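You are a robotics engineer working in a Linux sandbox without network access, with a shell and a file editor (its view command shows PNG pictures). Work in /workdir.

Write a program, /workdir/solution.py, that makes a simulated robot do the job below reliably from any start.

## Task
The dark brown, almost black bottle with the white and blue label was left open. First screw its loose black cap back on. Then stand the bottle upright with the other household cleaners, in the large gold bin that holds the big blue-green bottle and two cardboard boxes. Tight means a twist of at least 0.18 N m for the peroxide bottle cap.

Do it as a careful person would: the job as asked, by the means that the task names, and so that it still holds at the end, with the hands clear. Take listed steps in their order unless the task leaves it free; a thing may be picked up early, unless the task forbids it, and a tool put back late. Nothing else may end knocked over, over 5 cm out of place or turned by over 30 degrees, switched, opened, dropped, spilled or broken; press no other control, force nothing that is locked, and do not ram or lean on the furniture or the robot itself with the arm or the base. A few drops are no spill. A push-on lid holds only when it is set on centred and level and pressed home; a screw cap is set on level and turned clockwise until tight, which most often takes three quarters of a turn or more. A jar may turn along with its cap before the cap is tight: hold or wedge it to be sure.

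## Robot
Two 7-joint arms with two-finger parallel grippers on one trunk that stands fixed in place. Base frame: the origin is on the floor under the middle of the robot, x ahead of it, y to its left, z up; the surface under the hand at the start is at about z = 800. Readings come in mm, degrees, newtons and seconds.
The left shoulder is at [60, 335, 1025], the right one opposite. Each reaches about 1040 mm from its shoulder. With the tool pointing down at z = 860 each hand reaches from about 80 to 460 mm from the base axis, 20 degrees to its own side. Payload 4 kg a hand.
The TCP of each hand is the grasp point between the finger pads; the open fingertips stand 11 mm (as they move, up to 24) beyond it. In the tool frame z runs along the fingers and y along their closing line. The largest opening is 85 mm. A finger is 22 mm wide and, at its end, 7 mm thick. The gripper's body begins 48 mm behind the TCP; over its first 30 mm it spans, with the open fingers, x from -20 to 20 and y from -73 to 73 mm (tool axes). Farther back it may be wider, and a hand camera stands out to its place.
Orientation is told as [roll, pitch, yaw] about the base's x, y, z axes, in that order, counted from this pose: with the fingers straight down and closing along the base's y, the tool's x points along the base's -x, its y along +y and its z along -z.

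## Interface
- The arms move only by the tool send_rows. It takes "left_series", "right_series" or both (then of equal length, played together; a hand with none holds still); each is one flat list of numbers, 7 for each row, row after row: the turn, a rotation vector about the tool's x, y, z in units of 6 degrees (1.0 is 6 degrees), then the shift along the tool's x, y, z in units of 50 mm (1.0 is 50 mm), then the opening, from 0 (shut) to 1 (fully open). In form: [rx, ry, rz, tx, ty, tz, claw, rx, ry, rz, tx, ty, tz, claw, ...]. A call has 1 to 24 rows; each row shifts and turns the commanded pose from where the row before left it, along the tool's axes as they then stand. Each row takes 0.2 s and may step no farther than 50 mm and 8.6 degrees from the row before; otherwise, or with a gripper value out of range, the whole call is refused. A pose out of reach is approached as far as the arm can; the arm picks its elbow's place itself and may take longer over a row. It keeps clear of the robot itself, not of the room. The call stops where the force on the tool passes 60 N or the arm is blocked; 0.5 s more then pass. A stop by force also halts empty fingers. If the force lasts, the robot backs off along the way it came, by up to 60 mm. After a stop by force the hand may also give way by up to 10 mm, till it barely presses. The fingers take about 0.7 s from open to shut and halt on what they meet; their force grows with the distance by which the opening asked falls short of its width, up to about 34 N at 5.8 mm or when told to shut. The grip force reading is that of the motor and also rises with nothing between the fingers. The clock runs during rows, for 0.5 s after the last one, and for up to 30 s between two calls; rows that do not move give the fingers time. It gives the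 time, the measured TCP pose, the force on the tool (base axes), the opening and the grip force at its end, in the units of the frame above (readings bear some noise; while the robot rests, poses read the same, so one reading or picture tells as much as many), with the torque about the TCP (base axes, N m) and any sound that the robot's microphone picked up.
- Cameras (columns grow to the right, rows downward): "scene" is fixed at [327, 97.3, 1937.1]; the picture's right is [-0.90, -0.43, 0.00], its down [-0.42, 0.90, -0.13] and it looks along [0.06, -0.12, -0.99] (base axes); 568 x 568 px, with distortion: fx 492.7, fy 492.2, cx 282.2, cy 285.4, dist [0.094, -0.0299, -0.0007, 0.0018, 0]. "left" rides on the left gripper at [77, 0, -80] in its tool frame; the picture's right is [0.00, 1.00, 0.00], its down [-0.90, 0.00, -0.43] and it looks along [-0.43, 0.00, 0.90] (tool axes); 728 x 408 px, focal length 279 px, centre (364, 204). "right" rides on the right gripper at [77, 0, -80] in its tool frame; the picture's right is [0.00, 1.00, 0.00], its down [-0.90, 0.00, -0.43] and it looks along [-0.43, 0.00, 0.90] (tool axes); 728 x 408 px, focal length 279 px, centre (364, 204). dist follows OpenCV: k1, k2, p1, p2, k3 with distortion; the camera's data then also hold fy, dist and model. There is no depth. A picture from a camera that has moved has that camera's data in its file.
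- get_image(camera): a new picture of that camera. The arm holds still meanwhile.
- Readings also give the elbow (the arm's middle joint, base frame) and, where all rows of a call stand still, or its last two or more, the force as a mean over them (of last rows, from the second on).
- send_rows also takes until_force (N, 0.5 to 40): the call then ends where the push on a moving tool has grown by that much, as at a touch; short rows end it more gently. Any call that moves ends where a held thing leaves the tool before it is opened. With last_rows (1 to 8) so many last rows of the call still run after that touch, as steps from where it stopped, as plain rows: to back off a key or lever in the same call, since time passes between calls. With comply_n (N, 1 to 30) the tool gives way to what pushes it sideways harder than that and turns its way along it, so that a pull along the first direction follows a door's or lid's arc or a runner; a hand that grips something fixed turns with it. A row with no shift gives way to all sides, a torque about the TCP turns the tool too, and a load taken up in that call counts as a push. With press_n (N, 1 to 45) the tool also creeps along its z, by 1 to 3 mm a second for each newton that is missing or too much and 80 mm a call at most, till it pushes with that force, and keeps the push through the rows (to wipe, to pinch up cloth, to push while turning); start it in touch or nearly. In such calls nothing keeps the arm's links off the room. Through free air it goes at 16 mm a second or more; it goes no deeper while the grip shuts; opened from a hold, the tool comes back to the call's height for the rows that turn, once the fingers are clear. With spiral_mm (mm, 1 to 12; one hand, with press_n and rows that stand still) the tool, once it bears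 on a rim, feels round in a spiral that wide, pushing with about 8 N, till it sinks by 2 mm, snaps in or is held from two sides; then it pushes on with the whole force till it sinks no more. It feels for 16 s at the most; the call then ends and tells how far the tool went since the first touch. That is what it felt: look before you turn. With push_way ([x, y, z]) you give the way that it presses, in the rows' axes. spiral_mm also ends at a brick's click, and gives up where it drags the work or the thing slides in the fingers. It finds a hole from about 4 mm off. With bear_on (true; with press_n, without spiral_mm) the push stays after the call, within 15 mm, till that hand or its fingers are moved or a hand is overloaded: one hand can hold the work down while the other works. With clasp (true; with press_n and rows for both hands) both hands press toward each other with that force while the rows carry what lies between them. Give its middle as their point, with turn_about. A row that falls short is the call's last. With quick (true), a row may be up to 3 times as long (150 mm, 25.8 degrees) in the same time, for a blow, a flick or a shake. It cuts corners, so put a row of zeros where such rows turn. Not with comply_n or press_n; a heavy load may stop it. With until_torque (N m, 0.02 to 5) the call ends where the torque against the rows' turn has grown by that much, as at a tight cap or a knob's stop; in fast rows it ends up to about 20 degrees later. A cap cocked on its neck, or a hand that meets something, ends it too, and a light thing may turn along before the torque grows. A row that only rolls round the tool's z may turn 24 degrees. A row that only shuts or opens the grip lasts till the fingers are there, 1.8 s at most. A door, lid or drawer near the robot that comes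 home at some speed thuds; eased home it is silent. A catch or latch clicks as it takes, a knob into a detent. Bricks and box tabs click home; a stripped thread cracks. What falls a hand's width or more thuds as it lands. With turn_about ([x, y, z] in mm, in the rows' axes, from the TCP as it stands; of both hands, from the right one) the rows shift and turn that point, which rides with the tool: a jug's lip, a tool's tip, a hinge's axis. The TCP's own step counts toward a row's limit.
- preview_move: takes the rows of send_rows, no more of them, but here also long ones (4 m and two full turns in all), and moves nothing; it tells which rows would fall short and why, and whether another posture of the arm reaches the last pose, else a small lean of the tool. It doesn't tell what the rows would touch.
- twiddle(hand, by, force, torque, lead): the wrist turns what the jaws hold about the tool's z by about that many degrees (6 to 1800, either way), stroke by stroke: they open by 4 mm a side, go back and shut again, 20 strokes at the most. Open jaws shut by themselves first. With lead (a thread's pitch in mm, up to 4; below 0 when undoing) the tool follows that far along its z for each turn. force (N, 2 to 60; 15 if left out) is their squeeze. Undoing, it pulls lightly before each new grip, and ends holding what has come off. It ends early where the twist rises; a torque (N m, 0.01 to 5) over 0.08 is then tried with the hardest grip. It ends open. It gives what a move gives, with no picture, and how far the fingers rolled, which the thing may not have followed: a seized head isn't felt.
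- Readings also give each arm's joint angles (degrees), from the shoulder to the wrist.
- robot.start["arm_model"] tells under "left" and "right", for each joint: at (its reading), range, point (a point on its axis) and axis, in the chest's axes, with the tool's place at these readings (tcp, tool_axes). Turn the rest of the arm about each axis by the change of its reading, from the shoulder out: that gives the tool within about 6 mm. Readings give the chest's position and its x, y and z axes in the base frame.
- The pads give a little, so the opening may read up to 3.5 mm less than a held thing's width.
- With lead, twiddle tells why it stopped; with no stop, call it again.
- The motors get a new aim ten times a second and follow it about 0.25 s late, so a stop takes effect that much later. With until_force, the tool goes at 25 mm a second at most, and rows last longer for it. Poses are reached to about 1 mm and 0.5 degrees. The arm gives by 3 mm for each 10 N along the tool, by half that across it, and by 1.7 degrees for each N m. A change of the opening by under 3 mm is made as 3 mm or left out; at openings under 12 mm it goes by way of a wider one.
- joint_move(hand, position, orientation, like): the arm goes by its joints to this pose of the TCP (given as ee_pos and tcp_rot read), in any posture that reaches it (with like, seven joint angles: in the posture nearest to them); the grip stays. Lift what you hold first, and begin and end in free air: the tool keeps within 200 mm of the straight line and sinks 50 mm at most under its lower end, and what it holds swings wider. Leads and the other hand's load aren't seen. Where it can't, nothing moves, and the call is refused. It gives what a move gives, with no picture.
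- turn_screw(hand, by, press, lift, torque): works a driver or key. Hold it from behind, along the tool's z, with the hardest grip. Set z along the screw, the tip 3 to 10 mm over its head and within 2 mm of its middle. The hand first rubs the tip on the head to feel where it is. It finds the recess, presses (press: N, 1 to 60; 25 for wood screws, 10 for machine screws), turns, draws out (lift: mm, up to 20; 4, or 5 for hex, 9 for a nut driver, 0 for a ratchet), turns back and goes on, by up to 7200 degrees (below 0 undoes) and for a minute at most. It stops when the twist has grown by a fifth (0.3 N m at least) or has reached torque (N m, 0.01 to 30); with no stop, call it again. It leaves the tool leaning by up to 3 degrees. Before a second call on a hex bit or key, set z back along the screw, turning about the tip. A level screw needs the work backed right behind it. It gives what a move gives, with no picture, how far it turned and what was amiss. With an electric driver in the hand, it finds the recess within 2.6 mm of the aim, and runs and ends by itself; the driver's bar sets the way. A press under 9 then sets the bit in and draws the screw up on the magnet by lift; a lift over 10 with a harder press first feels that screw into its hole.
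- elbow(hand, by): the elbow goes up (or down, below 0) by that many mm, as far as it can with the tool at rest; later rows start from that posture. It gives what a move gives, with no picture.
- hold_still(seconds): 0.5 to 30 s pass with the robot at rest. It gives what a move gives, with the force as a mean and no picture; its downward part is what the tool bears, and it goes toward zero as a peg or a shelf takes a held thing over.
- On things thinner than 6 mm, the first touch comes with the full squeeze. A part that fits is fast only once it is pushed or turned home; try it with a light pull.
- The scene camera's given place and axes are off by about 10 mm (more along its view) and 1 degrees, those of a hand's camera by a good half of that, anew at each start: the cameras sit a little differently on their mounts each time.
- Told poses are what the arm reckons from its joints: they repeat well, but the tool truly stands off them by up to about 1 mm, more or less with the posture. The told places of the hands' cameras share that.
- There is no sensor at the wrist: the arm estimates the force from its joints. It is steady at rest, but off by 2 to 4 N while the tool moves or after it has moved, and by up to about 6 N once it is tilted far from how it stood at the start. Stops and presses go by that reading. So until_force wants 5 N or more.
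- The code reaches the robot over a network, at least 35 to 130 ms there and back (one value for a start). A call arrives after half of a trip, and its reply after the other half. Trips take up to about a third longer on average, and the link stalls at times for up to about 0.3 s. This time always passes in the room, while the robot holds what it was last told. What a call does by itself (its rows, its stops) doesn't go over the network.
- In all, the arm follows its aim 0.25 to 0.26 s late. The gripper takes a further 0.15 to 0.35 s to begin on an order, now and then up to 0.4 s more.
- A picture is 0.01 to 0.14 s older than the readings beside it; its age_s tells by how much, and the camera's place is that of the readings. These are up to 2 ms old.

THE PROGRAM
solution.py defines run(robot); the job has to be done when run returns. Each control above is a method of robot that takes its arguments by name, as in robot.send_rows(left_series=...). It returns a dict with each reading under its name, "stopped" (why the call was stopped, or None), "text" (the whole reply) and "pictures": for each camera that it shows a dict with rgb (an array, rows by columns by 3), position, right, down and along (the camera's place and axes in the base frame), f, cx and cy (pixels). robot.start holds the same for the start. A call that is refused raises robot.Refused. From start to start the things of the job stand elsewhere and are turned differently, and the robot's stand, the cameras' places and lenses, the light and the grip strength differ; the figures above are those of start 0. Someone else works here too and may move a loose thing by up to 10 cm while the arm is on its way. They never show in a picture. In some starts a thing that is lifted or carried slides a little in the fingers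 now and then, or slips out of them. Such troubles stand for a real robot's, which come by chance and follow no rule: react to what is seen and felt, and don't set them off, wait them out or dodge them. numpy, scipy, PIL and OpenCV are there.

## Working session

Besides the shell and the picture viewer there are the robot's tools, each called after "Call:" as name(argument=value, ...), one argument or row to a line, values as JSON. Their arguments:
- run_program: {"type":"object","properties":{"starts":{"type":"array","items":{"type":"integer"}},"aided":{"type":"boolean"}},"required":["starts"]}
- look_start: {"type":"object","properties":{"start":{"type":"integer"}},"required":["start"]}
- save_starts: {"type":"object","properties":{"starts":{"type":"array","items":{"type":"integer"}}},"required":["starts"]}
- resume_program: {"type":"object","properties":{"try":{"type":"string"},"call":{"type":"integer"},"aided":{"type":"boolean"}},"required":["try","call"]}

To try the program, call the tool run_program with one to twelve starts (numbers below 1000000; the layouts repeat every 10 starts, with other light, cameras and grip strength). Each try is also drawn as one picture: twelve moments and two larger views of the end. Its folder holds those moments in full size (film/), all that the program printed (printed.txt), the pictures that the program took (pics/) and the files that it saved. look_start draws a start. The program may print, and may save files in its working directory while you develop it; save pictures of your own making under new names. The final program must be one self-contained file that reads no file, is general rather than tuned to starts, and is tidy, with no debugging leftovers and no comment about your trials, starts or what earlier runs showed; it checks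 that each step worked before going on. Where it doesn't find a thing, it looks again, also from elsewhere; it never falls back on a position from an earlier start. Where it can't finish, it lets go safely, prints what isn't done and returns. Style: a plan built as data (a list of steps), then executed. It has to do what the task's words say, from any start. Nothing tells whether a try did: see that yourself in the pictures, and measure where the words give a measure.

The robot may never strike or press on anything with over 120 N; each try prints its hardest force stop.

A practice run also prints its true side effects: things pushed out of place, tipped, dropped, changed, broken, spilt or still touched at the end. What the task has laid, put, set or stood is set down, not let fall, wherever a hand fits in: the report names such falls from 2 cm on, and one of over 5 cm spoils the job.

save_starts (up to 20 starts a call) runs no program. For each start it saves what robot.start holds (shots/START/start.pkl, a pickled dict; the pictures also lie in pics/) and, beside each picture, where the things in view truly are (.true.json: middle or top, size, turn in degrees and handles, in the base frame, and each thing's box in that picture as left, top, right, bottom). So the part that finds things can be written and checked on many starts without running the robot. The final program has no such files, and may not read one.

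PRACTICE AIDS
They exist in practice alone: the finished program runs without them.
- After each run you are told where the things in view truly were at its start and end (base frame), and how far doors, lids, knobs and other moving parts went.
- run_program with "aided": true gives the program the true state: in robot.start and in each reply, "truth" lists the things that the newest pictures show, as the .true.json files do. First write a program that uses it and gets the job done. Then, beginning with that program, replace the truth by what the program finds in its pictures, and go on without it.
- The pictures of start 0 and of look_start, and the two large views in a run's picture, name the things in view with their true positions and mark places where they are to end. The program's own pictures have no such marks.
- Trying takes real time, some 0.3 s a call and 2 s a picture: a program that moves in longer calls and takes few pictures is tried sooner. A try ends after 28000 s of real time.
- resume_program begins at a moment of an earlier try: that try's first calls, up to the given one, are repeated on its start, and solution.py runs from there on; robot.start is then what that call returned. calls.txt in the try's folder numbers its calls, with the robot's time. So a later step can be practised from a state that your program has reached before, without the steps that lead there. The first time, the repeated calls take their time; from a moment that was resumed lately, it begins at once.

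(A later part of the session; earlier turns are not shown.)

```bash
cd /workdir; ls; ls dev runs; cat dev/p2.py
```

```text
dev
pics
runs
shots
solution.py
start0
dev:
a.png
b.png
cal1.py
cal2.py
dbg.py
dims.py
e1.py
e2.py
e3.py
e4.py
e5.py
e6.py
geo.py
h0.png
kin.py
lg.sh
lib0.py
m0.png
m1.png
m2.png
m2.py
mk.sh
mont.py
ov.py
p1.py
p2.py
sheet.py
sol.py
sum.sh
t.py
tv1.py
tv2.py
tv3.py
tv4.py
tv5.py
tv6.py

runs:
002_start0
003_start0
004_start0
005_start0
006_start0
007_start1
007_start2
007_start8
008_start2
009_start2
010_start0
010_start1
011_start0
011_start3
011_start4
011_start5
011_start6
011_start7


# ---------------------------------------------------------------- moving

class Failed(Exception):
    """A step did not come out as it should."""


class Link:
    """The robot, with its newest readings."""

    def __init__(self, robot):
        self.robot, self.reply = robot, robot.start

    def call(self, control, **arguments):
        try:
            self.reply = {**self.reply, **getattr(self.robot, control)(**arguments)}
        except self.robot.Refused as refusal:
            raise Failed(f"{control} was refused: {refusal}") from refusal
        return self.reply


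class Arm:
    """One arm, moved in straight, checked lines.

    The heading is not wrapped, so that a turn never winds the wrist the wrong way round.
    """

    def __init__(self, link, side):
        self.link, self.side = link, side
        self.opening = FULL_OPENING
        self.load = None
        self.take_bearings(0.0)

    def reading(self, name):
        return self.link.reply[f"{self.side}_{name}"]

    @property
    def place(self):
        return np.array(self.reading("ee_pos"), float)

    @property
    def width(self):
        return self.reading("gripper_width")

    def take_bearings(self, about):
        """Take the measured pose as the aim, with the heading that lies about the given one."""
        self.aim, self.axes = self.place, from_angles(self.reading("tcp_rot"))
        self.heading = about + wrap(np.degrees(np.arctan2(-self.axes[0, 1], self.axes[1, 1])) - about)
        fingers = rotation(-Z * self.heading) @ self.axes @ Z
        self.tilt = np.degrees(np.arctan2(fingers[0], -fingers[2]))

    def command(self, control, **arguments):
        """Run a control that moves this arm; the result is why it was stopped, if it was."""
        wrist = self.reading("joint angles")[6]
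        stopped = self.link.call(control, **arguments)["stopped"]
        self.take_bearings(self.heading + wrist - self.reading("joint angles")[6])
        return stopped or ""

    def send(self, rows, **options):
        """Send rows of a turn and a shift in the tool's axes, with the present opening."""
        for first in range(0, len(rows), 24):
            series = [float(value) for turn, shift in rows[first:first + 24]
                      for value in (*turn / 6, *shift / 50, self.opening / FULL_OPENING)]
            stopped = self.command("send_rows", **{f"{self.side}_series": series}, **options)
            if stopped:
                return stopped
        return ""

    def move(self, place, heading=None, tilt=None, step=30.0, feel=None):
        """Go straight to a pose. With feel (N), a touch ends the move, and the result tells of it."""
        place = np.asarray(place, float)
        start = np.array([self.heading, self.tilt])
        end = np.array([self.heading if heading is None else heading, self.tilt if tilt is None else tilt])
        shift, askew = place - self.aim, rotation_vector(tool(*start).T @ self.axes)
        turn = np.linalg.norm(end - start) + np.linalg.norm(askew)
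        count = int(max(np.linalg.norm(shift) / step, turn / 8)) + 1
        rows, axes = [], self.axes
        for share in np.arange(1, count + 1) / count:
            following = tool(*start + share * (end - start)) @ rotation(askew * (1 - share))
            rows.append((rotation_vector(axes.T @ following), axes.T @ shift / count))
            axes = following
        stopped = self.send(rows, **({"until_force": feel} if feel else {}))
        self.check_load()
        if feel and "as much as was asked" in stopped:
            return True
        if stopped:
            raise Failed(f"the {self.side} hand was stopped: {stopped}")
        off = rotation_vector(self.axes.T @ axes)
        if np.linalg.norm(self.place - place) > 6 or np.linalg.norm(off) > 3:
            raise Failed(f"the {self.side} hand fell short of {place.round()}")
        self.aim, self.axes = (self.aim + place) / 2, self.axes @ rotation(off / 2)
        self.heading, self.tilt = end
        return False

    def approach(self, place, **pose):
        """Go slowly to a pose near things, where nothing should be touched."""
        if self.move(place, step=10, feel=10, **pose):
            raise Failed(f"the {self.side} hand met something on its way")

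    def settle(self, place):
        """Work off what is left of the way to a place."""
        for _ in range(3):
            if apart(self.place, place) > 0.35:
                self.move(place)

    def rise(self, height):
        if self.place[2] < height - 3:
            self.move(at(self.aim, height), step=20)

    def swing(self, place, heading, tilt, posture):
        """Go to a pose by the joints, in the posture nearest to the given one."""
        stopped = self.link.call("joint_move", hand=self.side, position=list(place),
                                 orientation=[0.0, -tilt, heading], like=list(posture))["stopped"]
        self.take_bearings(heading)
        if stopped or np.linalg.norm(self.place - place) > 10:
            raise Failed(f"the {self.side} arm did not get to {place}: {stopped}")

    def open(self, opening):
        self.opening, self.load = opening, None
        self.send([STILL])
        if abs(self.width - opening) > 5:
            raise Failed(f"the {self.side} fingers did not open")

    def grip(self, *widths):
        """Shut the fingers on a thing that has one of these widths."""
        self.opening = 0.0
        self.send([STILL])
        if not any(-3.5 < self.width - width < 2.5 for width in widths):
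            raise Failed(f"the {self.side} fingers shut at {self.width:.0f} mm, not on the thing")
        self.load = self.width

    def check_load(self):
        if self.load and self.width < self.load - 4:
            self.load = None
            raise Failed(f"the thing slipped out of the {self.side} fingers")


def way_clearance(start, end, thing):
    """The least level distance of a thing from a straight way."""
    way = (end - start)[:2]
    share = np.clip((thing - start)[:2] @ way / max(way @ way, 1e-9), 0, 1)
    return apart(start[:2] + share * way, thing)


def way_round(start, goal, thing, clearance):
    """The corners of a short way over the counter that keeps its distance from a thing."""
    leaving = min(clearance, apart(start, thing) - 1)
    corners = [start] + [np.array([x, y]) for x in range(210, 400, 20) for y in range(-240, 320, 20)]
    for corner in sorted(corners, key=lambda c: round(apart(start, c) + apart(c, goal), 3)):
        if (way_clearance(start[:2], corner[:2], thing[:2]) >= leaving
                and way_clearance(corner[:2], goal[:2], thing[:2]) >= clearance):
            return [goal] if corner is start else [corner, goal]
    raise Failed("there is no way round the cap")


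def hand_clearance(place, heading, bottle):
    """How far a hand that reaches down to the counter here stays from the bottle and the bins."""
    corners = (at(place, 0) + HAND_FOOTPRINT @ tool(heading).T)[:, :2]
    from_bottle = -cv2.pointPolygonTest(corners.astype(np.float32), (float(bottle[0]), float(bottle[1])), True)
    return min(from_bottle - BODY_REACH, STRIP_X[1] - corners[:, 0].max())


def nearest_face(bottle, heading):
    """Of the headings square to the bottle's faces, the one nearest to the given."""
    return heading + wrap(bottle[3] - heading, 90)


# ---------------------------------------------------------------- the job

class Job:
    """What is known of the things so far, and the steps that the plan is made of."""

    def __init__(self, robot):
        self.link = Link(robot)
        self.left, self.right = Arm(self.link, "left"), Arm(self.link, "right")
        self.mount = np.zeros(6)
        self.bottle = self.cap = self.spot = self.carried = self.grip_heading = None
        self.reached = set()

    @property
    def bottle_shape(self):
        return CLOSED_BOTTLE if "cap on" in self.reached else OPEN_BOTTLE

    @property
    def spread(self):
        return STANDING if "camera known" in self.reached else ABOUT_STANDING

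    # Looking

    def look(self):
        self.link.call("hold_still", seconds=0.5)
        return View(self.link.call("get_image", camera="left"), self.mount)

    def find(self, shape):
        """Look over the counter from one place after another till the thing is seen."""
        for place, heading, tilt in LOOKOUTS:
            self.left.move(place, heading, tilt)
            view = self.look()
            if shape is CAP:
                view.in_the_way.append(placed(ROUGH_BOTTLE, self.bottle))
            found = search(view, shape, self.spread)
            if found.support >= shape.enough:
                return found.pose
        raise Failed(f"the {shape.name} is not to be seen")

    def follow(self, view, shape, pose):
        """Where a thing stands in this picture: most likely where it was, else anywhere."""
        found = fit([view], shape, pose, self.spread)
        if found.support < max(shape.enough, 0.7):
            found = max(found, search(view, shape, self.spread), key=lambda result: result.support)
        if found.support < shape.enough:
            raise Failed(f"the {shape.name} is no longer where it was")
        return found.pose

    def hover(self, shape, pose, height, heading, tilt=0.0):
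        """Bring the hand over a thing, after it if it has moved, and tell where the thing is."""
        for _ in range(4):
            self.left.move(at(pose, height), heading, tilt)
            before, pose = pose, self.follow(self.look(), shape, pose)
            if apart(before, pose) < 12:
                return pose
        raise Failed(f"the {shape.name} does not stay in its place")

    def confirm(self, shape, pose):
        """Look once more from close by; the thing must not have moved."""
        now = self.follow(self.look(), shape, pose)
        if apart(now, pose) > 8:
            raise Failed(f"the {shape.name} has moved")
        return now

    def held_cap(self, view):
        """Where the cap's foot is in the fingers, as a pose; it then counts as in the view's way."""
        found = fit([view], RAISED_CAP, np.r_[view.tcp - Z * (CAP_GRIP - 3), 0, 0, 0], (5, 5, 6, 0, 0, 0),
                    reaches=(14,) + COARSE_TO_FINE)
        view.in_the_way.append(placed(LID, found.pose))
        return found

    def held_bottle(self):
        """Where the closed bottle's foot hangs from the hand, or None if that is not clearly seen."""
        view = self.look()
        yaw = self.bottle[3] + self.left.heading - self.grip_heading
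        found = max((fit([view], HANGING_BOTTLE, np.r_[view.tcp + X * 3 - Z * (CLOSED_GRIP + slide), yaw, 0, 0],
                         (3, 3, 8, 4, 0, 0), least_visible=0.15) for slide in (0, 12)),
                    key=lambda result: result.support)
        return found.pose[:3] - view.tcp if found.support > 0.65 else None

    def check_hang(self):
        hanging = self.held_bottle()
        if hanging is not None and -hanging[2] > CLOSED_GRIP + 6:
            raise Failed("the bottle has slid down in the fingers")

    # Steps

    def park_right(self):
        self.right.swing(*PARKING)

    def find_bottle(self):
        self.bottle = self.find(self.bottle_shape)

    def calibrate(self):
        """Learn how the camera sits on its mount, from pictures of the bottle taken all round."""
        views, poses = [], [self.bottle]
        for offset, heading in CALIBRATION_VIEWS:
            self.left.move(at(self.bottle, COUNTER) + offset, heading, 0)
            views.append(self.look())
            poses.append(self.follow(views[-1], OPEN_BOTTLE, poses[-1]))
            if apart(poses[-1], self.bottle) > 35:
                raise Failed("the bottle has moved")
        terms = np.vstack([np.c_[X, Y, -view.axes] for view in views])
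        seen = np.concatenate([pose[:3] - Z * COUNTER for pose in poses[1:]])
        x, y, *shift = np.linalg.lstsq(terms, seen, rcond=None)[0]
        for view in views:
            view.mount = np.r_[shift, 0, 0, 0]
        found = max((fit(views, OPEN_BOTTLE, [x, y, COUNTER, poses[-1][3] + turn, 0, 0], STANDING, MOUNT_SPREAD)
                     for turn in (0, 90)), key=lambda result: result.support)
        if found.support < OPEN_BOTTLE.enough:
            raise Failed("the pictures of the bottle do not agree")
        self.bottle, self.mount = found.pose, found.mount

    def find_cap(self):
        self.cap = self.find(CAP)

    def can_be_held(self):
        x, y = self.bottle[:2]
        return (abs(x - WORK_X) < 12 and min(WORK_YS) - 12 < y < max(WORK_YS) + 12
                and abs(nearest_face(self.bottle, HOLD_HEADING) - HOLD_HEADING) < 12)

    def cap_heading(self):
        """The heading with which the hand reaches the cap best, and the room that it then has."""
        heading = max(range(0, 181, 10),
                      key=lambda h: min(hand_clearance(self.cap, h, self.bottle), 30) - abs(h - 90) / 50)
        return heading, hand_clearance(self.cap, heading, self.bottle)

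    def set_down(self, height, leeway):
        """Lower the left hand's load till it stands, which it should at about this height, and let go."""
        left = self.left
        for _ in range(3):
            if not left.move(at(left.aim, height - 15), step=4, feel=6):
                break
            if left.place[2] < height + leeway:
                left.open(CLEAR_OPENING)
                self.carried = None
                return
        raise Failed("the thing did not come to stand where it should")

    def bring_bottle(self):
        """Take the bottle by its neck to where the right hand can hold it, with a face to that hand."""
        left = self.left
        cap = np.full(2, 1e4) if "cap on" in self.reached else self.cap
        if self.can_be_held() and apart(self.bottle, cap) > CAP_ROOM - 10:
            return
        goal = max((np.array([WORK_X, y]) for y in WORK_YS), key=lambda place: min(apart(place, cap), CAP_ROOM))
        left.open(CLEAR_OPENING)
        self.bottle = self.hover(self.bottle_shape, self.bottle, HOVER, 90)
        left.move(at(self.bottle, COUNTER + NECK_TOP + 38), step=20)
        self.bottle = self.confirm(self.bottle_shape, self.bottle)
        height = COUNTER + NECK_GRIP
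        left.approach(at(self.bottle, height))
        self.carried = "bottle"
        left.grip(self.bottle_shape.width)
        left.move(at(self.bottle, height + LOW_LIFT), step=10)
        heading = left.heading + HOLD_HEADING - nearest_face(self.bottle, HOLD_HEADING)
        for corner in way_round(self.bottle, goal, cap, BODY_REACH + CAP_RADIUS + 12):
            left.move(at(corner, height + LOW_LIFT), heading if corner is goal else None, step=15)
        self.set_down(height, LOW_LIFT - 3)
        left.rise(HOVER)
        yaw = self.bottle[3] + heading - 90
        self.bottle = self.follow(self.look(), self.bottle_shape, np.r_[goal, COUNTER, yaw, 0, 0])
        if not self.can_be_held():
            raise Failed("the bottle does not stand where it was put")

    def take_cap(self):
        left = self.left
        left.open(CLEAR_OPENING)
        self.cap = self.hover(CAP, self.cap, HOVER, self.cap_heading()[0])
        heading, room = self.cap_heading()
        if room < 5:
            raise Failed("there is no room for the hand at the cap")
        left.move(at(self.cap, HOVER), heading)
        left.move(at(self.cap, COUNTER + 180), step=20)
        left.approach(at(self.cap, COUNTER + 70))
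        self.cap = self.confirm(CAP, self.cap)
        left.approach(at(self.cap, COUNTER + CAP_GRIP))
        self.carried = "cap"
        left.grip(CAP.width)
        left.move(at(self.cap, COUNTER + CAP_GRIP + LOW_LIFT), step=10)
        view = self.look()
        cap = self.held_cap(view)
        if cap.support < 0.6 or apart(cap.pose, view.tcp) > 5 or view.tcp[2] - cap.pose[2] > CAP_GRIP + 5:
            raise Failed("the cap does not sit well in the fingers")
        left.rise(HOVER)

    def bottle_below(self):
        """A picture from over the bottle, with the cap in the fingers, if it is there, masked."""
        view = self.look()
        if self.left.load:
            self.held_cap(view)
        return view

    def hold_bottle(self):
        """Take the bottle's body in the right hand, from the side."""
        left, right = self.left, self.right
        left.move(at(self.bottle, HOVER), SEAT_HEADING, 0)
        for back, up in ((130, 100), (90, 0), (20, 0)):
            self.bottle = self.follow(self.bottle_below(), self.bottle_shape, self.bottle)
            if not self.can_be_held():
                raise Failed("the bottle is not where the right hand can hold it")
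            heading = nearest_face(self.bottle, HOLD_HEADING)
            place = at(self.bottle, COUNTER + HOLD_HEIGHT + up) - rotation(Z * heading) @ X * back
            if back > 50:
                right.move(place, heading, HOLD_TILT, step=25)
            else:
                right.approach(place, heading=heading)
        right.grip(2 * BODY_HALF[0], 2 * BODY_HALF[1])
        self.bottle[3] += heading - nearest_face(self.bottle, heading)

    def seat_cap(self):
        """Set the cap level on the neck, and feel for the neck if the cap lands on its rim."""
        left = self.left
        for _ in range(3):
            views = []
            for heading in (SEAT_HEADING + 80, SEAT_HEADING):
                left.move(at(self.bottle, HOVER), heading, 0)
                views.append(self.look())
                cap = self.held_cap(views[-1])
            bottle = fit(views, OPEN_BOTTLE, self.bottle, (5, 5, 0, 4, 0, 0), reaches=COARSE_TO_FINE[1:])
            if cap.support < 0.6 or bottle.support < 0.35:
                raise Failed("the cap and the neck are not seen well enough")
            self.bottle = bottle.pose
            hanging = cap.pose[:3] - views[-1].tcp
            on_rim = at(self.bottle, COUNTER + NECK_TOP) - hanging
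            left.move(on_rim + Z * 8, step=15)
            left.settle(on_rim + Z * 8)
            if not left.move(on_rim - Z * 20, step=3, feel=6):
                raise Failed("the cap did not meet the neck")
            if left.place[2] > on_rim[2] - 5:
                left.send([STILL] * 3, press_n=10, spiral_mm=4)
                left.check_load()
            if left.place[2] < on_rim[2] - 5 and apart(left.place, on_rim) < 5:
                left.open(CLEAR_OPENING)
                self.carried = None
                return
            left.rise(HOVER)
        raise Failed("the cap does not go onto the neck")

    def turn_cap(self, way):
        """Grip the cap on the neck and turn it on (1) or off (-1); the result is why that ended."""
        left = self.left
        left.open(CLEAR_OPENING)
        left.move(at(self.bottle, left.aim[2]))
        left.approach(at(self.bottle, COUNTER + CAP_SEATED_AT + 22))
        left.grip(CAP.width)
        left.load = None
        return left.command("twiddle", hand="left", by=way * 900, force=20, lead=way * PITCH,
                            torque=TWIST if way > 0 else 2 * TWIST)

    def screw_cap(self):
        """Turn the cap till the wrist feels the twist, and see that it has gone down its thread."""
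        left = self.left
        stopped = self.turn_cap(1)
        left.open(CLEAR_OPENING)
        left.rise(HOVER - 25)
        views = []
        for heading in (SEAT_HEADING, SEAT_HEADING + 70):
            left.move(at(self.bottle, HOVER - 25), heading, 0)
            views.append(self.look())
        cap = fit(views, RAISED_CAP, np.r_[at(self.bottle, COUNTER + CAP_SEATED_AT), 0, 0, 0], (2, 2, 6, 0, 0, 0))
        if cap.pose[2] > COUNTER + CAP_TIGHT_AT + 2.5:
            self.turn_cap(-1)
            left.grip(CAP.width)
            self.reached.discard("cap on")
            self.carried = "cap"
            raise Failed("the cap did not go down its thread and was taken off again")
        if "rose to the torque" not in stopped:
            raise Failed(f"the twist did not rise to {TWIST} N m")

    def release_bottle(self):
        """Draw the right hand back the way it came, and out of the way."""
        right = self.right
        if right.place[2] < COUNTER + HOLD_HEIGHT + 90:
            back = rotation(Z * right.heading) @ -X
            right.open(FULL_OPENING)
            right.move(at(right.aim, max(right.aim[2], COUNTER + HOLD_HEIGHT + 5)) + back * 70, step=15)
            right.move(right.aim + back * 50 + Z * 120)
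        right.move(*PARKING[:3])

    def find_spot(self):
        """Find the cleaners' bin, and a bare place on its floor before the blue-green bottle."""
        left = self.left
        left.open(FULL_OPENING)
        left.rise(CARRY)
        for y in BIN_LOOKOUT_YS:
            left.move([BIN_LOOKOUT_X, y, CARRY], CARRY_HEADING, CARRY_TILT)
            marker = blue_green_bottle(self.look())
            if marker is None:
                continue
            for aside in (60, 20, 100, -40):
                left.move([marker[0] - 175, marker[1] + aside, CARRY - 30], CARRY_HEADING, CARRY_TILT + 3)
                view = self.look()
                front = bin_front(view, marker)
                if front is None:
                    continue
                best = front + [SPOT_DEPTH, (marker[1] - front[1]) / 2, 0]
                for shift in (0, 10, -10, 20, -20, 30, -30):
                    spot = best + Y * shift
                    if abs(spot[1] - front[1]) < BIN_WIDTH / 2 - 60 and bare_floor(view, spot, BODY_REACH + 8):
                        self.spot = spot
                        return
        raise Failed("no free place is seen in the cleaners' bin")

    def take_bottle(self):
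        """Take the closed bottle by its cap, with the hand leaning as it must to reach into the bin."""
        left = self.left
        left.open(CLEAR_OPENING)
        left.move(at(self.bottle, max(left.aim[2], HOVER)), CARRY_HEADING, 0)
        self.bottle = self.hover(CLOSED_BOTTLE, self.bottle, HOVER, CARRY_HEADING)
        heading = CARRY_HEADING + np.clip(nearest_face(self.bottle, 90) - 90, -30, 30)
        fingers = tool(heading, CARRY_TILT) @ Z
        height = COUNTER + CLOSED_GRIP
        left.move(at(self.bottle, height) - fingers * 60, heading, CARRY_TILT, step=20)
        self.bottle = self.confirm(CLOSED_BOTTLE, self.bottle)
        left.approach(at(self.bottle, height) - at(fingers, 0) * 5)
        self.carried = "bottle"
        left.grip(CLOSED_BOTTLE.width)
        self.grip_heading = heading
        left.move(left.aim + Z * LOW_LIFT, step=10)
        self.check_hang()
        left.rise(CARRY)
        self.check_hang()

    def way_into_bin(self):
        """Over the front bins and the rim, then down to where the bottle's foot is inside the bin."""
        return [np.array([STRIP_X[1], self.spot[1], CARRY]), at(self.spot - X * 45, CARRY),
                at(self.spot - X * 10, CARRY - 70)]

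    def carry_bottle(self):
        for place in self.way_into_bin():
            self.left.move(place, CARRY_HEADING, step=25)
        self.left.move(at(self.spot, BIN_FLOOR + CLOSED_GRIP + 40), step=15)

    def stand_bottle(self):
        left = self.left
        hanging = self.held_bottle()
        if hanging is None:
            self.set_down(BIN_FLOOR + CLOSED_GRIP, 22)
        else:
            left.move(at(self.spot - hanging, left.aim[2]))
            self.set_down(BIN_FLOOR - hanging[2], 8)
        self.reached.add("bottle in bin")
        left.move(left.aim - left.axes @ Z * 40 + Z * 20, step=15)

    def check_bottle(self):
        """See from above that the bottle stands upright on the bin's floor."""
        self.left.open(FULL_OPENING)
        for offset in ([-45, 0, 290], [-45, 25, 330], [-70, 0, 260]):
            self.left.move(self.spot + offset, CARRY_HEADING, CARRY_TILT)
            view = self.look()
            found = max((fit([view], CLOSED_BOTTLE, np.r_[self.spot, yaw, 0, 0]) for yaw in CLOSED_BOTTLE.yaws),
                        key=lambda result: result.support)
            if found.support >= CLOSED_BOTTLE.enough and apart(found.pose, self.spot) < 25:
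                return
        raise Failed("the bottle is not seen standing in the bin")

    def leave_bin(self):
        """Bring the left hand back over the counter, if it is beyond it."""
        left = self.left
        if left.place[0] > STRIP_X[1] + 10:
            if left.place[2] < CARRY - 75:
                left.move(at(left.aim - X * 10, CARRY - 70), step=15)
            left.move(at(left.aim - X * 35, CARRY), step=20)
            left.move([STRIP_X[1], left.aim[1], CARRY])

    def put_cap_back(self):
        left = self.left
        if apart(left.place, self.bottle) < CAP_ROOM - 30:
            left.rise(HOVER)
            self.release_bottle()
            side = 1 if self.bottle[1] < 0 else -1
            left.move([300, self.bottle[1] + side * (CAP_ROOM + 60), HOVER], 90 if side < 0 else 0)
        if left.place[2] > COUNTER + CAP_GRIP + 35:
            left.move(at(left.aim, COUNTER + CAP_GRIP + 30), step=20)
        self.set_down(COUNTER + CAP_GRIP, 15)

    def put_bottle_back(self):
        left = self.left
        if left.place[2] > HOVER or left.place[0] > STRIP_X[1]:
            self.leave_bin()
            left.move(at(self.bottle, left.aim[2]))
            left.move(at(self.bottle, COUNTER + NECK_GRIP + 35), step=15)
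        self.set_down(COUNTER + CLOSED_GRIP, 24)

    def free_hands(self):
        """Set down what the left hand carries, let go of the bottle, and lift both hands clear."""
        left = self.left
        if left.load and self.carried:
            self.put_cap_back() if self.carried == "cap" else self.put_bottle_back()
        left.open(CLEAR_OPENING)
        self.carried = None
        left.rise(HOVER)
        self.leave_bin()
        self.release_bottle()


# A step is left out once its "unless" has been reached; when it works, it reaches its "result".
Step = namedtuple("Step", "name action unless result", defaults=[None, None])

PLAN = [
    Step("clear the view", Job.park_right, "view clear", "view clear"),
    Step("find the bottle", Job.find_bottle, "bottle in bin"),
    Step("calibrate the camera", Job.calibrate, "camera known", "camera known"),
    Step("find the cap", Job.find_cap, "cap on"),
    Step("bring the bottle to the right hand", Job.bring_bottle, "cap tight"),
    Step("take the cap", Job.take_cap, "cap on"),
    Step("hold the bottle", Job.hold_bottle, "cap tight"),
    Step("set the cap on", Job.seat_cap, "cap on", "cap on"),
    Step("screw the cap tight", Job.screw_cap, "cap tight", "cap tight"),
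    Step("let go of the bottle", Job.release_bottle),
    Step("find a place in the bin", Job.find_spot, "place known", "place known"),
    Step("take the closed bottle", Job.take_bottle, "bottle in bin"),
    Step("carry it to the bin", Job.carry_bottle, "bottle in bin"),
    Step("stand it in the bin", Job.stand_bottle, "bottle in bin"),
    Step("see that it stands", Job.check_bottle, "bottle stands", "bottle stands"),
    Step("take the hand away", Job.leave_bin),
]
GOALS = {"cap tight": "the cap is not screwed tight", "bottle stands": "the bottle is not standing in the bin"}


def execute(plan, job):
    """Go through the steps; the result is the step that failed, if one did."""
    for step in plan:
        if step.unless in job.reached:
            continue
        try:
            step.action(job)
        except Failed as failure:
            print(f"Could not {step.name}: {failure}.")
            return step
        if step.result:
            job.reached.add(step.result)
    return None


def run(robot):
    job, failures = Job(robot), Counter()
    while failed := execute(PLAN, job):
        failures[failed.name] += 1
        stuck = execute([Step("free the hands", Job.free_hands)], job)
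        if stuck or failures[failed.name] >= TRIES:
            break
    missing = [text for goal, text in GOALS.items() if goal not in job.reached]
    print("Not done: " + "; ".join(missing) + "." if missing else "Done: the closed bottle stands in the bin.")
```

```bash
cd /workdir; cat dev/p1.py; cat dev/dbg.py dev/mk.sh dev/lg.sh dev/sum.sh
```

```text
"""Screw the cap back on the dark bottle, then stand the bottle in the bin with the cleaners.

The left hand looks and handles; the right hand holds the bottle while the cap is turned.
Lengths are in mm and angles in degrees, in the base frame unless said otherwise.
"""
from collections import Counter, namedtuple

import cv2
import numpy as np
from scipy.ndimage import map_coordinates

X, Y, Z = np.eye(3)
POINTING_DOWN = np.diag([-1.0, 1.0, -1.0])

# The room: the top of the counter and its free strip between the front edge and the bins.
COUNTER = 800.0
STRIP_X, STRIP_Y = (160.0, 445.0), (-380.0, 420.0)
BIN_FLOOR, BIN_WIDTH, BIN_DEPTH = COUNTER + 3, 246.0, 279.0

# The things of the job.
BODY_HALF, BODY_CORNER, BODY_HEIGHT = (31.35, 28.3), 9.0, 116.5
NECK_RADIUS, MOUTH_RADIUS, NECK_FOOT, NECK_TOP = 12.4, 10.65, 144.0, 160.0
BODY_REACH = 39.0
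CAP_RADIUS, CAP_HEIGHT, CAP_BEVEL = 16.0, 17.0, 1.7
CAP_SEATED_AT, CAP_TIGHT_AT, PITCH = 150.5, 146.5, 4.0

# The hand camera in the tool frame: its place, and its right, down and along as columns.
CAMERA_PLACE = np.array([77.0, 0.0, -80.0])
CAMERA_AXES = np.array([[0.0, -0.903, -0.4297], [1.0, 0.0, 0.0], [0.0, -0.4297, 0.903]])
MOUNT_SPREAD = (5, 5, 5, 0.7, 0.7, 0.7)
GREY = np.array([0.45, 0.45, 0.1])

# The hand: its openings, and its outline seen along the fingers (tool frame).
FULL_OPENING, CLEAR_OPENING = 85.0, 52.0
HAND_FOOTPRINT = np.array([[-55, -28, 0], [-22, -70, 0], [22, -70, 0], [100, -35, 0],
                           [100, 35, 0], [22, 70, 0], [-22, 70, 0], [-55, 28, 0]], float)
STILL = (np.zeros(3), np.zeros(3))

# Heights of the grasp point over the foot of what is gripped, and heights for moving about.
NECK_GRIP, CAP_GRIP, CLOSED_GRIP, HOLD_HEIGHT = 169.0, 26.0, 164.0, 58.0
LOW_LIFT, HOVER, CARRY = 18.0, COUNTER + 238, COUNTER + 395

# The bottle is held near the robot, where the right arm has room to come in from the side.
WORK_X, WORK_YS, CAP_ROOM = 260.0, (110.0, 140.0, 170.0, 200.0, 80.0, 50.0), 135.0
HOLD_HEADING, HOLD_TILT, SEAT_HEADING = 110.0, 60.0, 80.0
PARKING = ((330.0, -430.0, 1100.0), HOLD_HEADING, 30.0, (0, 20, 10, 95, -20, 95, -60))
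CARRY_HEADING, CARRY_TILT, SPOT_DEPTH = 160.0, -35.0, 72.0

# Where the camera looks from: place, heading and tilt; for the calibration, offset and heading.
LOOKOUTS = [((330, 20, 1130), 0, 0), ((300, -20, 1100), 90, 0), ((270, 20, 1130), 180, 0),
            ((330, 220, 1130), 0, -8), ((330, -160, 1130), 0, -8), ((290, 150, 1100), 90, 0)]
CALIBRATION_VIEWS = [((0, 50, 290), 0), ((0, 0, 230), 0), ((-30, 0, 240), 180), ((0, 0, 215), 90)]
BIN_LOOKOUT_X, BIN_LOOKOUT_YS = 690.0, (90.0, 260.0, -60.0)

TWIST = 0.4  # N m, about twice what counts as tight
TRIES = 4


# ---------------------------------------------------------------- geometry

def rotation(vector):
    """The matrix of a rotation vector in degrees."""
    return cv2.Rodrigues(np.radians(np.asarray(vector, float)))[0]


def rotation_vector(matrix):
    return np.degrees(cv2.Rodrigues(matrix)[0].ravel())


def tool(heading, tilt=0.0):
    """Tool axes with the camera behind the fingers, which lean toward the heading by the tilt."""
    return rotation(Z * heading) @ rotation(Y * -tilt) @ POINTING_DOWN


def from_angles(angles):
    roll, pitch, yaw = angles
    return rotation(Z * yaw) @ rotation(Y * pitch) @ rotation(X * roll) @ POINTING_DOWN


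def wrap(angle, period=360.0):
    return (angle + period / 2) % period - period / 2


def at(place, height):
    return np.array([place[0], place[1], height], float)


def apart(one, other):
    """The level distance between two places."""
    return float(np.hypot(one[0] - other[0], one[1] - other[1]))


def ring(radius, height, half=(0.0, 0.0), count=36):
    """Points round a level circle, or round a rectangle with round corners."""
    angles = (np.arange(count) + 0.5) * 2 * np.pi / count
    unit = np.c_[np.cos(angles), np.sin(angles)]
    straight = np.maximum(np.subtract(half, radius), 0)
    return np.c_[unit * radius + np.sign(unit) * straight, np.full(count, height)]


def drum(radius, low, high, count=36):
    return np.vstack([ring(radius, low, count=count), ring(radius, high, count=count)])


def placed(points, pose):
    """Points of a thing at a pose: the middle of its foot, its yaw, and its lean about x and y."""
    return points @ (rotation([pose[4], pose[5], 0]) @ rotation(Z * pose[3])).T + pose[:3]


# A shape is drawn from convex parts, which hide each other's outlines, and from dark holes on top.
# The rough points and the yaws serve to find it; its width is what the fingers read on its top.
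Shape = namedtuple("Shape", "name parts holes rough yaws width enough dark", defaults=[True])

BODY = np.vstack([ring(BODY_CORNER, 0, BODY_HALF), ring(BODY_CORNER, BODY_HEIGHT, BODY_HALF),
                  ring(NECK_RADIUS, NECK_FOOT)])
LID = np.vstack([drum(CAP_RADIUS, 0, CAP_HEIGHT - CAP_BEVEL), ring(CAP_RADIUS - CAP_BEVEL, CAP_HEIGHT)])
ROUGH_BOTTLE = np.vstack([drum(33, 0, BODY_HEIGHT, 12), ring(NECK_RADIUS, NECK_TOP, count=12)])
OPEN_BOTTLE = Shape("bottle", [BODY, drum(NECK_RADIUS, NECK_FOOT, NECK_TOP)],
                    [ring(MOUTH_RADIUS, NECK_TOP)], ROUGH_BOTTLE, range(0, 180, 30), 2 * NECK_RADIUS, 0.45)
CLOSED_BOTTLE = Shape("bottle", [BODY, LID + Z * CAP_TIGHT_AT], [],
                      ROUGH_BOTTLE, range(0, 180, 30), 2 * CAP_RADIUS, 0.45)
CAP = Shape("cap", [LID], [], drum(CAP_RADIUS, 0, CAP_HEIGHT, 12), [0], 2 * CAP_RADIUS, 0.8)
RAISED_CAP = CAP._replace(dark=False)
HANGING_BOTTLE = CLOSED_BOTTLE._replace(parts=[BODY])


# ---------------------------------------------------------------- seeing

def sample(image, pixels):
    return map_coordinates(image, [pixels[..., 1], pixels[..., 0]], order=1, mode="nearest")


def hull_of(pixels):
    """The corners of the convex hull in order, and the outward normal of each side."""
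    order = cv2.convexHull(pixels.astype(np.float32), returnPoints=False).ravel()
    sides = np.roll(pixels[order], -1, axis=0) - pixels[order]
    normals = np.c_[sides[:, 1], -sides[:, 0]] / (np.linalg.norm(sides, axis=1)[:, None] + 1e-9)
    return order, normals


def covered(pixels, by, margin):
    """Which pixels lie in the convex hull of the others, or within a margin of it."""
    order, normals = hull_of(by)
    return (pixels @ normals.T - (by[order] * normals).sum(1)).max(1) < margin


class View:
    """A picture of the left hand's camera, with the pose of the tool that it was taken from."""

    def __init__(self, reply, mount):
        picture = reply["pictures"]["left"]
        self.rgb = picture["rgb"]
        self.smooth = cv2.GaussianBlur(self.rgb.astype(np.float32), (0, 0), 0.7)
        self.focal, self.centre = picture["f"], np.array([picture["cx"], picture["cy"]])
        self.tcp = np.array(reply["left_ee_pos"], float)
        self.axes = from_angles(reply["left_tcp_rot"])
        self.mount = mount
        gap = reply["left_gripper_width"] / 2 - 1
        self.in_the_way = [
            self.tcp + np.array([[x, side * y, z] for z, deep, wide in
                                 ((26, 12, gap + 12), (-5, 14, gap + 26), (-45, 21, 80))
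                                 for x in (-deep, deep) for y in (gap, wide)]) @ self.axes.T
            for side in (-1, 1)]

    def camera(self, mount=None):
        """The camera's place and axes, given how it sits off its mount (shift and turn)."""
        mount = self.mount if mount is None else mount
        return (self.tcp + self.axes @ (CAMERA_PLACE + mount[:3]),
                self.axes @ rotation(mount[3:]) @ CAMERA_AXES)

    def project(self, points, mount=None):
        place, axes = self.camera(mount)
        local = (points - place) @ axes
        return local[..., :2] / np.maximum(local[..., 2:], 1.0) * self.focal + self.centre

    def on_level(self, pixels, height):
        """Where the rays through the pixels meet a level plane."""
        place, axes = self.camera()
        rays = np.c_[(pixels - self.centre) / self.focal, np.ones(len(pixels))] @ axes.T
        return place + rays * ((height - place[2]) / rays[:, 2:])

    def shows(self, pixels, mount=None):
        """Which pixels are in the picture and not behind the fingers or what they hold."""
        seen = ((pixels > 3) & (pixels < 2 * self.centre - 4)).all(1)
        for thing in self.in_the_way:
            seen &= ~covered(pixels, self.project(thing, mount), 2.0)
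        return seen

    def colours(self, pixels):
        return np.stack([sample(self.smooth[..., channel], pixels) for channel in range(3)], axis=-1)


def outline(view, shape, pose, mount):
    """Points on a thing's visible outline, its normals in the picture, and the share that is visible."""
    pieces = shape.parts + shape.holes
    drawn = [view.project(placed(piece, pose), mount) for piece in pieces]
    solids = range(len(shape.parts))
    points, normals = [], []
    for index, (part, pixels) in enumerate(zip(pieces, drawn)):
        order, outward = hull_of(pixels)
        following = np.roll(order, -1)
        length = np.r_[0, np.cumsum(np.linalg.norm(pixels[following] - pixels[order], axis=1))]
        along = np.linspace(0, length[-1], int(np.clip(length[-1] / 1.5, 10, 200)), endpoint=False)
        side = np.searchsorted(length, along, side="right") - 1
        share = ((along - length[side]) / np.diff(length)[side])[:, None]
        found = part[order[side]] * (1 - share) + part[following[side]] * share
        spots = view.project(placed(found, pose), mount)
        keep = np.ones(len(spots), bool)
        for other in solids:
            if index in solids and other != index:
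                keep &= ~covered(spots, drawn[other], 1.5)
        points.append(found[keep])
        normals.append(outward[side][keep])
    points, normals = np.vstack(points), np.vstack(normals)
    seen = view.shows(view.project(placed(points, pose), mount), mount)
    return points[seen], normals[seen], seen.mean()


def edges(view, pixels, normals, reach, dark):
    """The clearest step along each normal (from dark to light, if so asked) and whether it is clear."""
    steps = np.arange(-reach - 1.25, reach + 1.3, 0.25)
    colours = view.colours(pixels[:, None] + steps[:, None] * normals[:, None])
    change = colours[:, 4:] - colours[:, :-4]
    rise = change @ GREY if dark else np.abs(change).max(-1)
    contrast = rise / ((colours[:, 4:] + colours[:, :-4]) @ GREY + 20)
    rows = np.arange(len(pixels))
    best = (rise * np.abs(contrast))[:, 3:-3].argmax(1) + 3
    best += np.stack([rise[rows, best + k] for k in range(-2, 3)]).argmax(0) - 2
    before, peak, after = rise[rows, best - 1], rise[rows, best], rise[rows, best + 1]
    shift = np.clip((after - before) / (2 * np.maximum(2 * peak - before - after, 1e-6)), -0.5, 0.5)
    offsets = steps[best + 2] + shift / 4
    return pixels + offsets[:, None] * normals, contrast[rows, best] > 0.025


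Fit = namedtuple("Fit", "pose mount support")

STANDING = (30, 30, 0, 20, 0, 0)
ABOUT_STANDING = (30, 30, 8, 20, 1, 1)
COARSE_TO_FINE = (10, 7, 5, 3, 2, 1.5)


def fit(views, shape, pose, spread=STANDING, mount_spread=(0,) * 6, reaches=COARSE_TO_FINE,
        least_visible=0.4):
    """Fit a dark thing's outline to the pictures; the spreads say how far each figure is free.

    The support is the share of the outline that lies on an edge, in the picture where it is least.
    """
    first = np.r_[pose, views[0].mount].astype(float)
    spread = np.r_[spread, mount_spread].astype(float)
    free = np.diag(spread)[spread > 0]
    moved = np.zeros(len(free))

    def misses(figures):
        return [((view.project(placed(points, figures[:6]), figures[6:]) - found) * normals).sum(1)
                for view, points, normals, found, _ in matches]

    for reach in reaches:
        figures, matches = first + moved @ free, []
        for view in views:
            points, normals, visible = outline(view, shape, figures[:6], figures[6:])
            if visible < least_visible:
                return Fit(first[:6], first[6:], 0.0)
            pixels = view.project(placed(points, figures[:6]), figures[6:])
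            matches.append((view, points, normals, *edges(view, pixels, normals, reach, shape.dark)))
        clear = np.concatenate([match[4] for match in matches])
        miss = np.concatenate(misses(figures))
        slopes = np.stack([(np.concatenate(misses(figures + 1e-3 * way)) - miss) / 1e-3
                           for way in free], axis=1)
        step = np.zeros(len(free))
        for _ in range(6):
            weights = clear / (1 + ((miss + slopes @ step) / (reach / 4)) ** 2)
            weighted = slopes.T * weights
            step = -np.linalg.solve(weighted @ slopes + np.eye(len(free)), weighted @ miss + moved)
        moved += step
    figures = first + moved @ free
    support = min(np.mean(match[4] & (np.abs(miss) < 1.0))
                  for match, miss in zip(matches, misses(figures)))
    return Fit(figures[:6], figures[6:], float(support))


def dark_places(view, shape, count):
    """The places on the counter where the rim of this shape is darkest against what lies round it."""
    pitch = np.ptp(shape.rough[:, 0]) / 12
    grid = np.mgrid[slice(*STRIP_X, pitch), slice(*STRIP_Y, pitch)].reshape(2, -1).T
    grid = np.c_[grid, np.full(len(grid), COUNTER)]
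    grid = grid[view.shows(view.project(grid + shape.rough.mean(0)))]
    pixels = view.project(grid[:, None] + shape.rough)
    farthest = (pixels @ ring(1, 0, count=16)[:, :2].T).argmax(1)
    rim = np.take_along_axis(pixels, farthest[..., None], axis=1)
    middle = rim.mean(1, keepdims=True)
    darkest = cv2.erode(np.log(view.smooth @ GREY + 10), np.ones((3, 3)))
    inner, edge, outside = (sample(darkest, middle + scale * (rim - middle)) for scale in (0.7, 0.9, 1.4))
    contrast = np.sort(np.clip(outside - np.minimum(inner, edge), -0.3, 0.8), axis=1)
    score = contrast[:, 1:10].mean(1)
    places = []
    while len(places) < count and len(score) and score.max() > 0:
        places.append(grid[score.argmax()])
        score[np.linalg.norm(grid - places[-1], axis=1) < 25] = 0
    return places


def search(view, shape, spread):
    """The best fit of a thing that stands anywhere on the counter in this picture."""
    fits = [fit([view], shape, np.r_[place, yaw, 0, 0], spread)
            for place in dark_places(view, shape, 18 // len(shape.yaws)) for yaw in shape.yaws]
    return max(fits, key=lambda result: result.support, default=Fit(None, view.mount, 0.0))


def blue_green_bottle(view):
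    """The place of the big blue-green bottle that marks the cleaners' bin, or None."""
    hues = cv2.cvtColor(view.smooth.astype(np.uint8), cv2.COLOR_RGB2HSV)
    mask = cv2.morphologyEx(cv2.inRange(hues, (68, 45, 50), (98, 255, 255)), cv2.MORPH_OPEN, np.ones((5, 5)))
    count, _, stats, centres = cv2.connectedComponentsWithStats(mask)
    if count < 2:
        return None
    largest = 1 + stats[1:, cv2.CC_STAT_AREA].argmax()
    place = view.on_level(centres[[largest]], BIN_FLOOR + 170)[0]
    area = stats[largest, cv2.CC_STAT_AREA] * (np.linalg.norm(place - view.camera()[0]) / view.focal) ** 2
    return place if area > 1500 else None


def on_bin_floor(view, xs, ys):
    """The log brightness on a grid at the height of the bin's floor; NaN where it is not seen."""
    grid = np.stack(np.meshgrid(xs, ys, BIN_FLOOR, indexing="ij"), axis=-1).reshape(-1, 3)
    pixels = view.project(grid)
    light = np.where(view.shows(pixels), np.log(view.colours(pixels) @ GREY + 10), np.nan)
    return light.reshape(len(xs), len(ys))


def bin_front(view, marker):
    """The middle of the front edge of the pale bin floor on which the marker stands, or None."""
    xs = marker[0] + np.arange(-BIN_DEPTH - 10, 40, 2.0)
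    ys = marker[1] + np.arange(-BIN_WIDTH, BIN_WIDTH, 2.0)
    light = on_bin_floor(view, xs, ys)
    width, depth = int(BIN_WIDTH / 2), 50
    along_x, along_y = (np.nan_to_num(np.clip(np.roll(light, -2, axis) - np.roll(light, 2, axis), -0.4, 0.4))
                        for axis in (0, 1))
    front = cv2.blur(along_x, (width, 1), anchor=(0, 0))[:, :-width]
    sides = cv2.blur(along_y, (1, depth), anchor=(0, 0))
    right, left = sides[:, :-width], -sides[:, width:]
    score = (front + left + right + np.minimum(front, np.minimum(left, right)))[2:-depth, 10:-10] / 4
    row, column = np.unravel_index(score.argmax(), score.shape)
    if score.max() < 0.1:
        return None
    return np.array([xs[row + 2], ys[column + 10] + BIN_WIDTH / 2, BIN_FLOOR])


def bare_floor(view, place, radius):
    """Whether the bin's floor is seen to be bare round a place."""
    steps = np.arange(-radius, radius + 1, 2.0)
    light = on_bin_floor(view, place[0] + steps, place[1] + steps)
    inside = np.hypot(*np.meshgrid(steps, steps)) < radius
    smooth = np.hypot(*np.gradient(light, 2.0)) < 0.035
    return np.mean(smooth[inside]) > 0.95


import pickle as _pk, sys as _sys, time as _time
_run=run
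def run(robot):
    log=open('log.txt','w'); shots=[]
    def L(*a): print(*a,file=log,flush=True)
    def where():
        f=_sys._getframe(); out=[]
        while f:
            if isinstance(f.f_locals.get('self'),Job) : out.append(f.f_code.co_name); job=f.f_locals['self']
            f=f.f_back
        return (out[-1],job) if out else ('',None)
    class P:
        start=robot.start; Refused=robot.Refused; n=0
        def __getattr__(s,name):
            def f(**kw):
                rep=getattr(robot,name)(**kw); P.n+=1; w,job=where()
                h='right' if 'right_series' in kw or kw.get('hand')=='right' else 'left'
                ex={k:v for k,v in kw.items() if 'series' not in k and k not in('hand','camera','like')}
                if name=='get_image':
                    shots.append(dict(cam=kw['camera'],tag=w,call=P.n,mount=job.mount.copy(),pic=rep['pictures'][kw['camera']],truth=rep.get('truth'),**{k:v for k,v in job.link.reply.items() if k.startswith(('left_','right_'))}))
                    L(P.n,w,'SHOT',len(shots)-1,[(x['name'][9:],x['centre'],x['yaw'],x['tilt']) for x in rep.get('truth') or [] if 'perox' in x['name']])
                elif name!='hold_still': L(P.n,w,name,h,ex or '',rep[h+'_ee_pos'],rep[h+'_tcp_rot'],'w',rep[h+'_gripper_width'],'F',rep[h+'_force'],'j7',rep[h+'_joint angles'][6],rep['stopped'] or '')
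                for ln in rep['text'].split('\n'):
                    if any(k in ln for k in ('rolled','sound','heard','microphone','first touch')): L('     TEXT',ln)
                if name=='twiddle': L('     Mz',rep['left_moment'],rep['right_moment'])
                return rep
            return f
    g=globals(); depth=[0]
    def spy(n):
        fn=g[n]
        def f(*a,**k):
            depth[0]+=1; r=fn(*a,**k); depth[0]-=1
            if not depth[0]:
                if isinstance(r,Fit): L('    ',n,a[1].name,None if r.pose is None else r.pose.round(1).tolist(),round(r.support,2),r.mount.round(2).tolist() if len(a)>4 else '')
                else: L('    ',n,np.round(r*1.0,1) if r is not None else None)
            return r
        g[n]=f
    for n in ('fit','search','blue_green_bottle','bin_front','bare_floor'): spy(n)
    g['print']=lambda *a,_p=print,**k: (_p(*a,**k),_p('>>>',*a,file=log,flush=True) if not k else 0)
    try: _run(P())
    finally: _pk.dump(shots,open('shots.pkl','wb'))
cd /workdir/dev; cat p1.py p2.py > sol.py
if [ "$1" = clean ]; then cp sol.py ../solution.py; else cat sol.py dbg.py > ../solution.py; fi
python3 -c "import sol"
sed -E 's/send_rows //; s/the force on the tool changed by as much as was asked/TOUCH/; s/\.0([], ])/\1/g; s/, /,/g; s/ F \[[^]]*\]//; s/bottle cap/cap/g; s/stopped in row.*TOUCH.*/TOUCH/; s/ j7 [-0-9.]*//; s/,0,0\]/]/; s/\{.until_force.: ([0-9]+)\}/f\1/' /workdir/runs/$1/log.txt
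for r in "$@"; do echo "== $r"; grep -E "^>>>|TEXT|spiral" /workdir/runs/$r/log.txt | cut -c1-150; done
```

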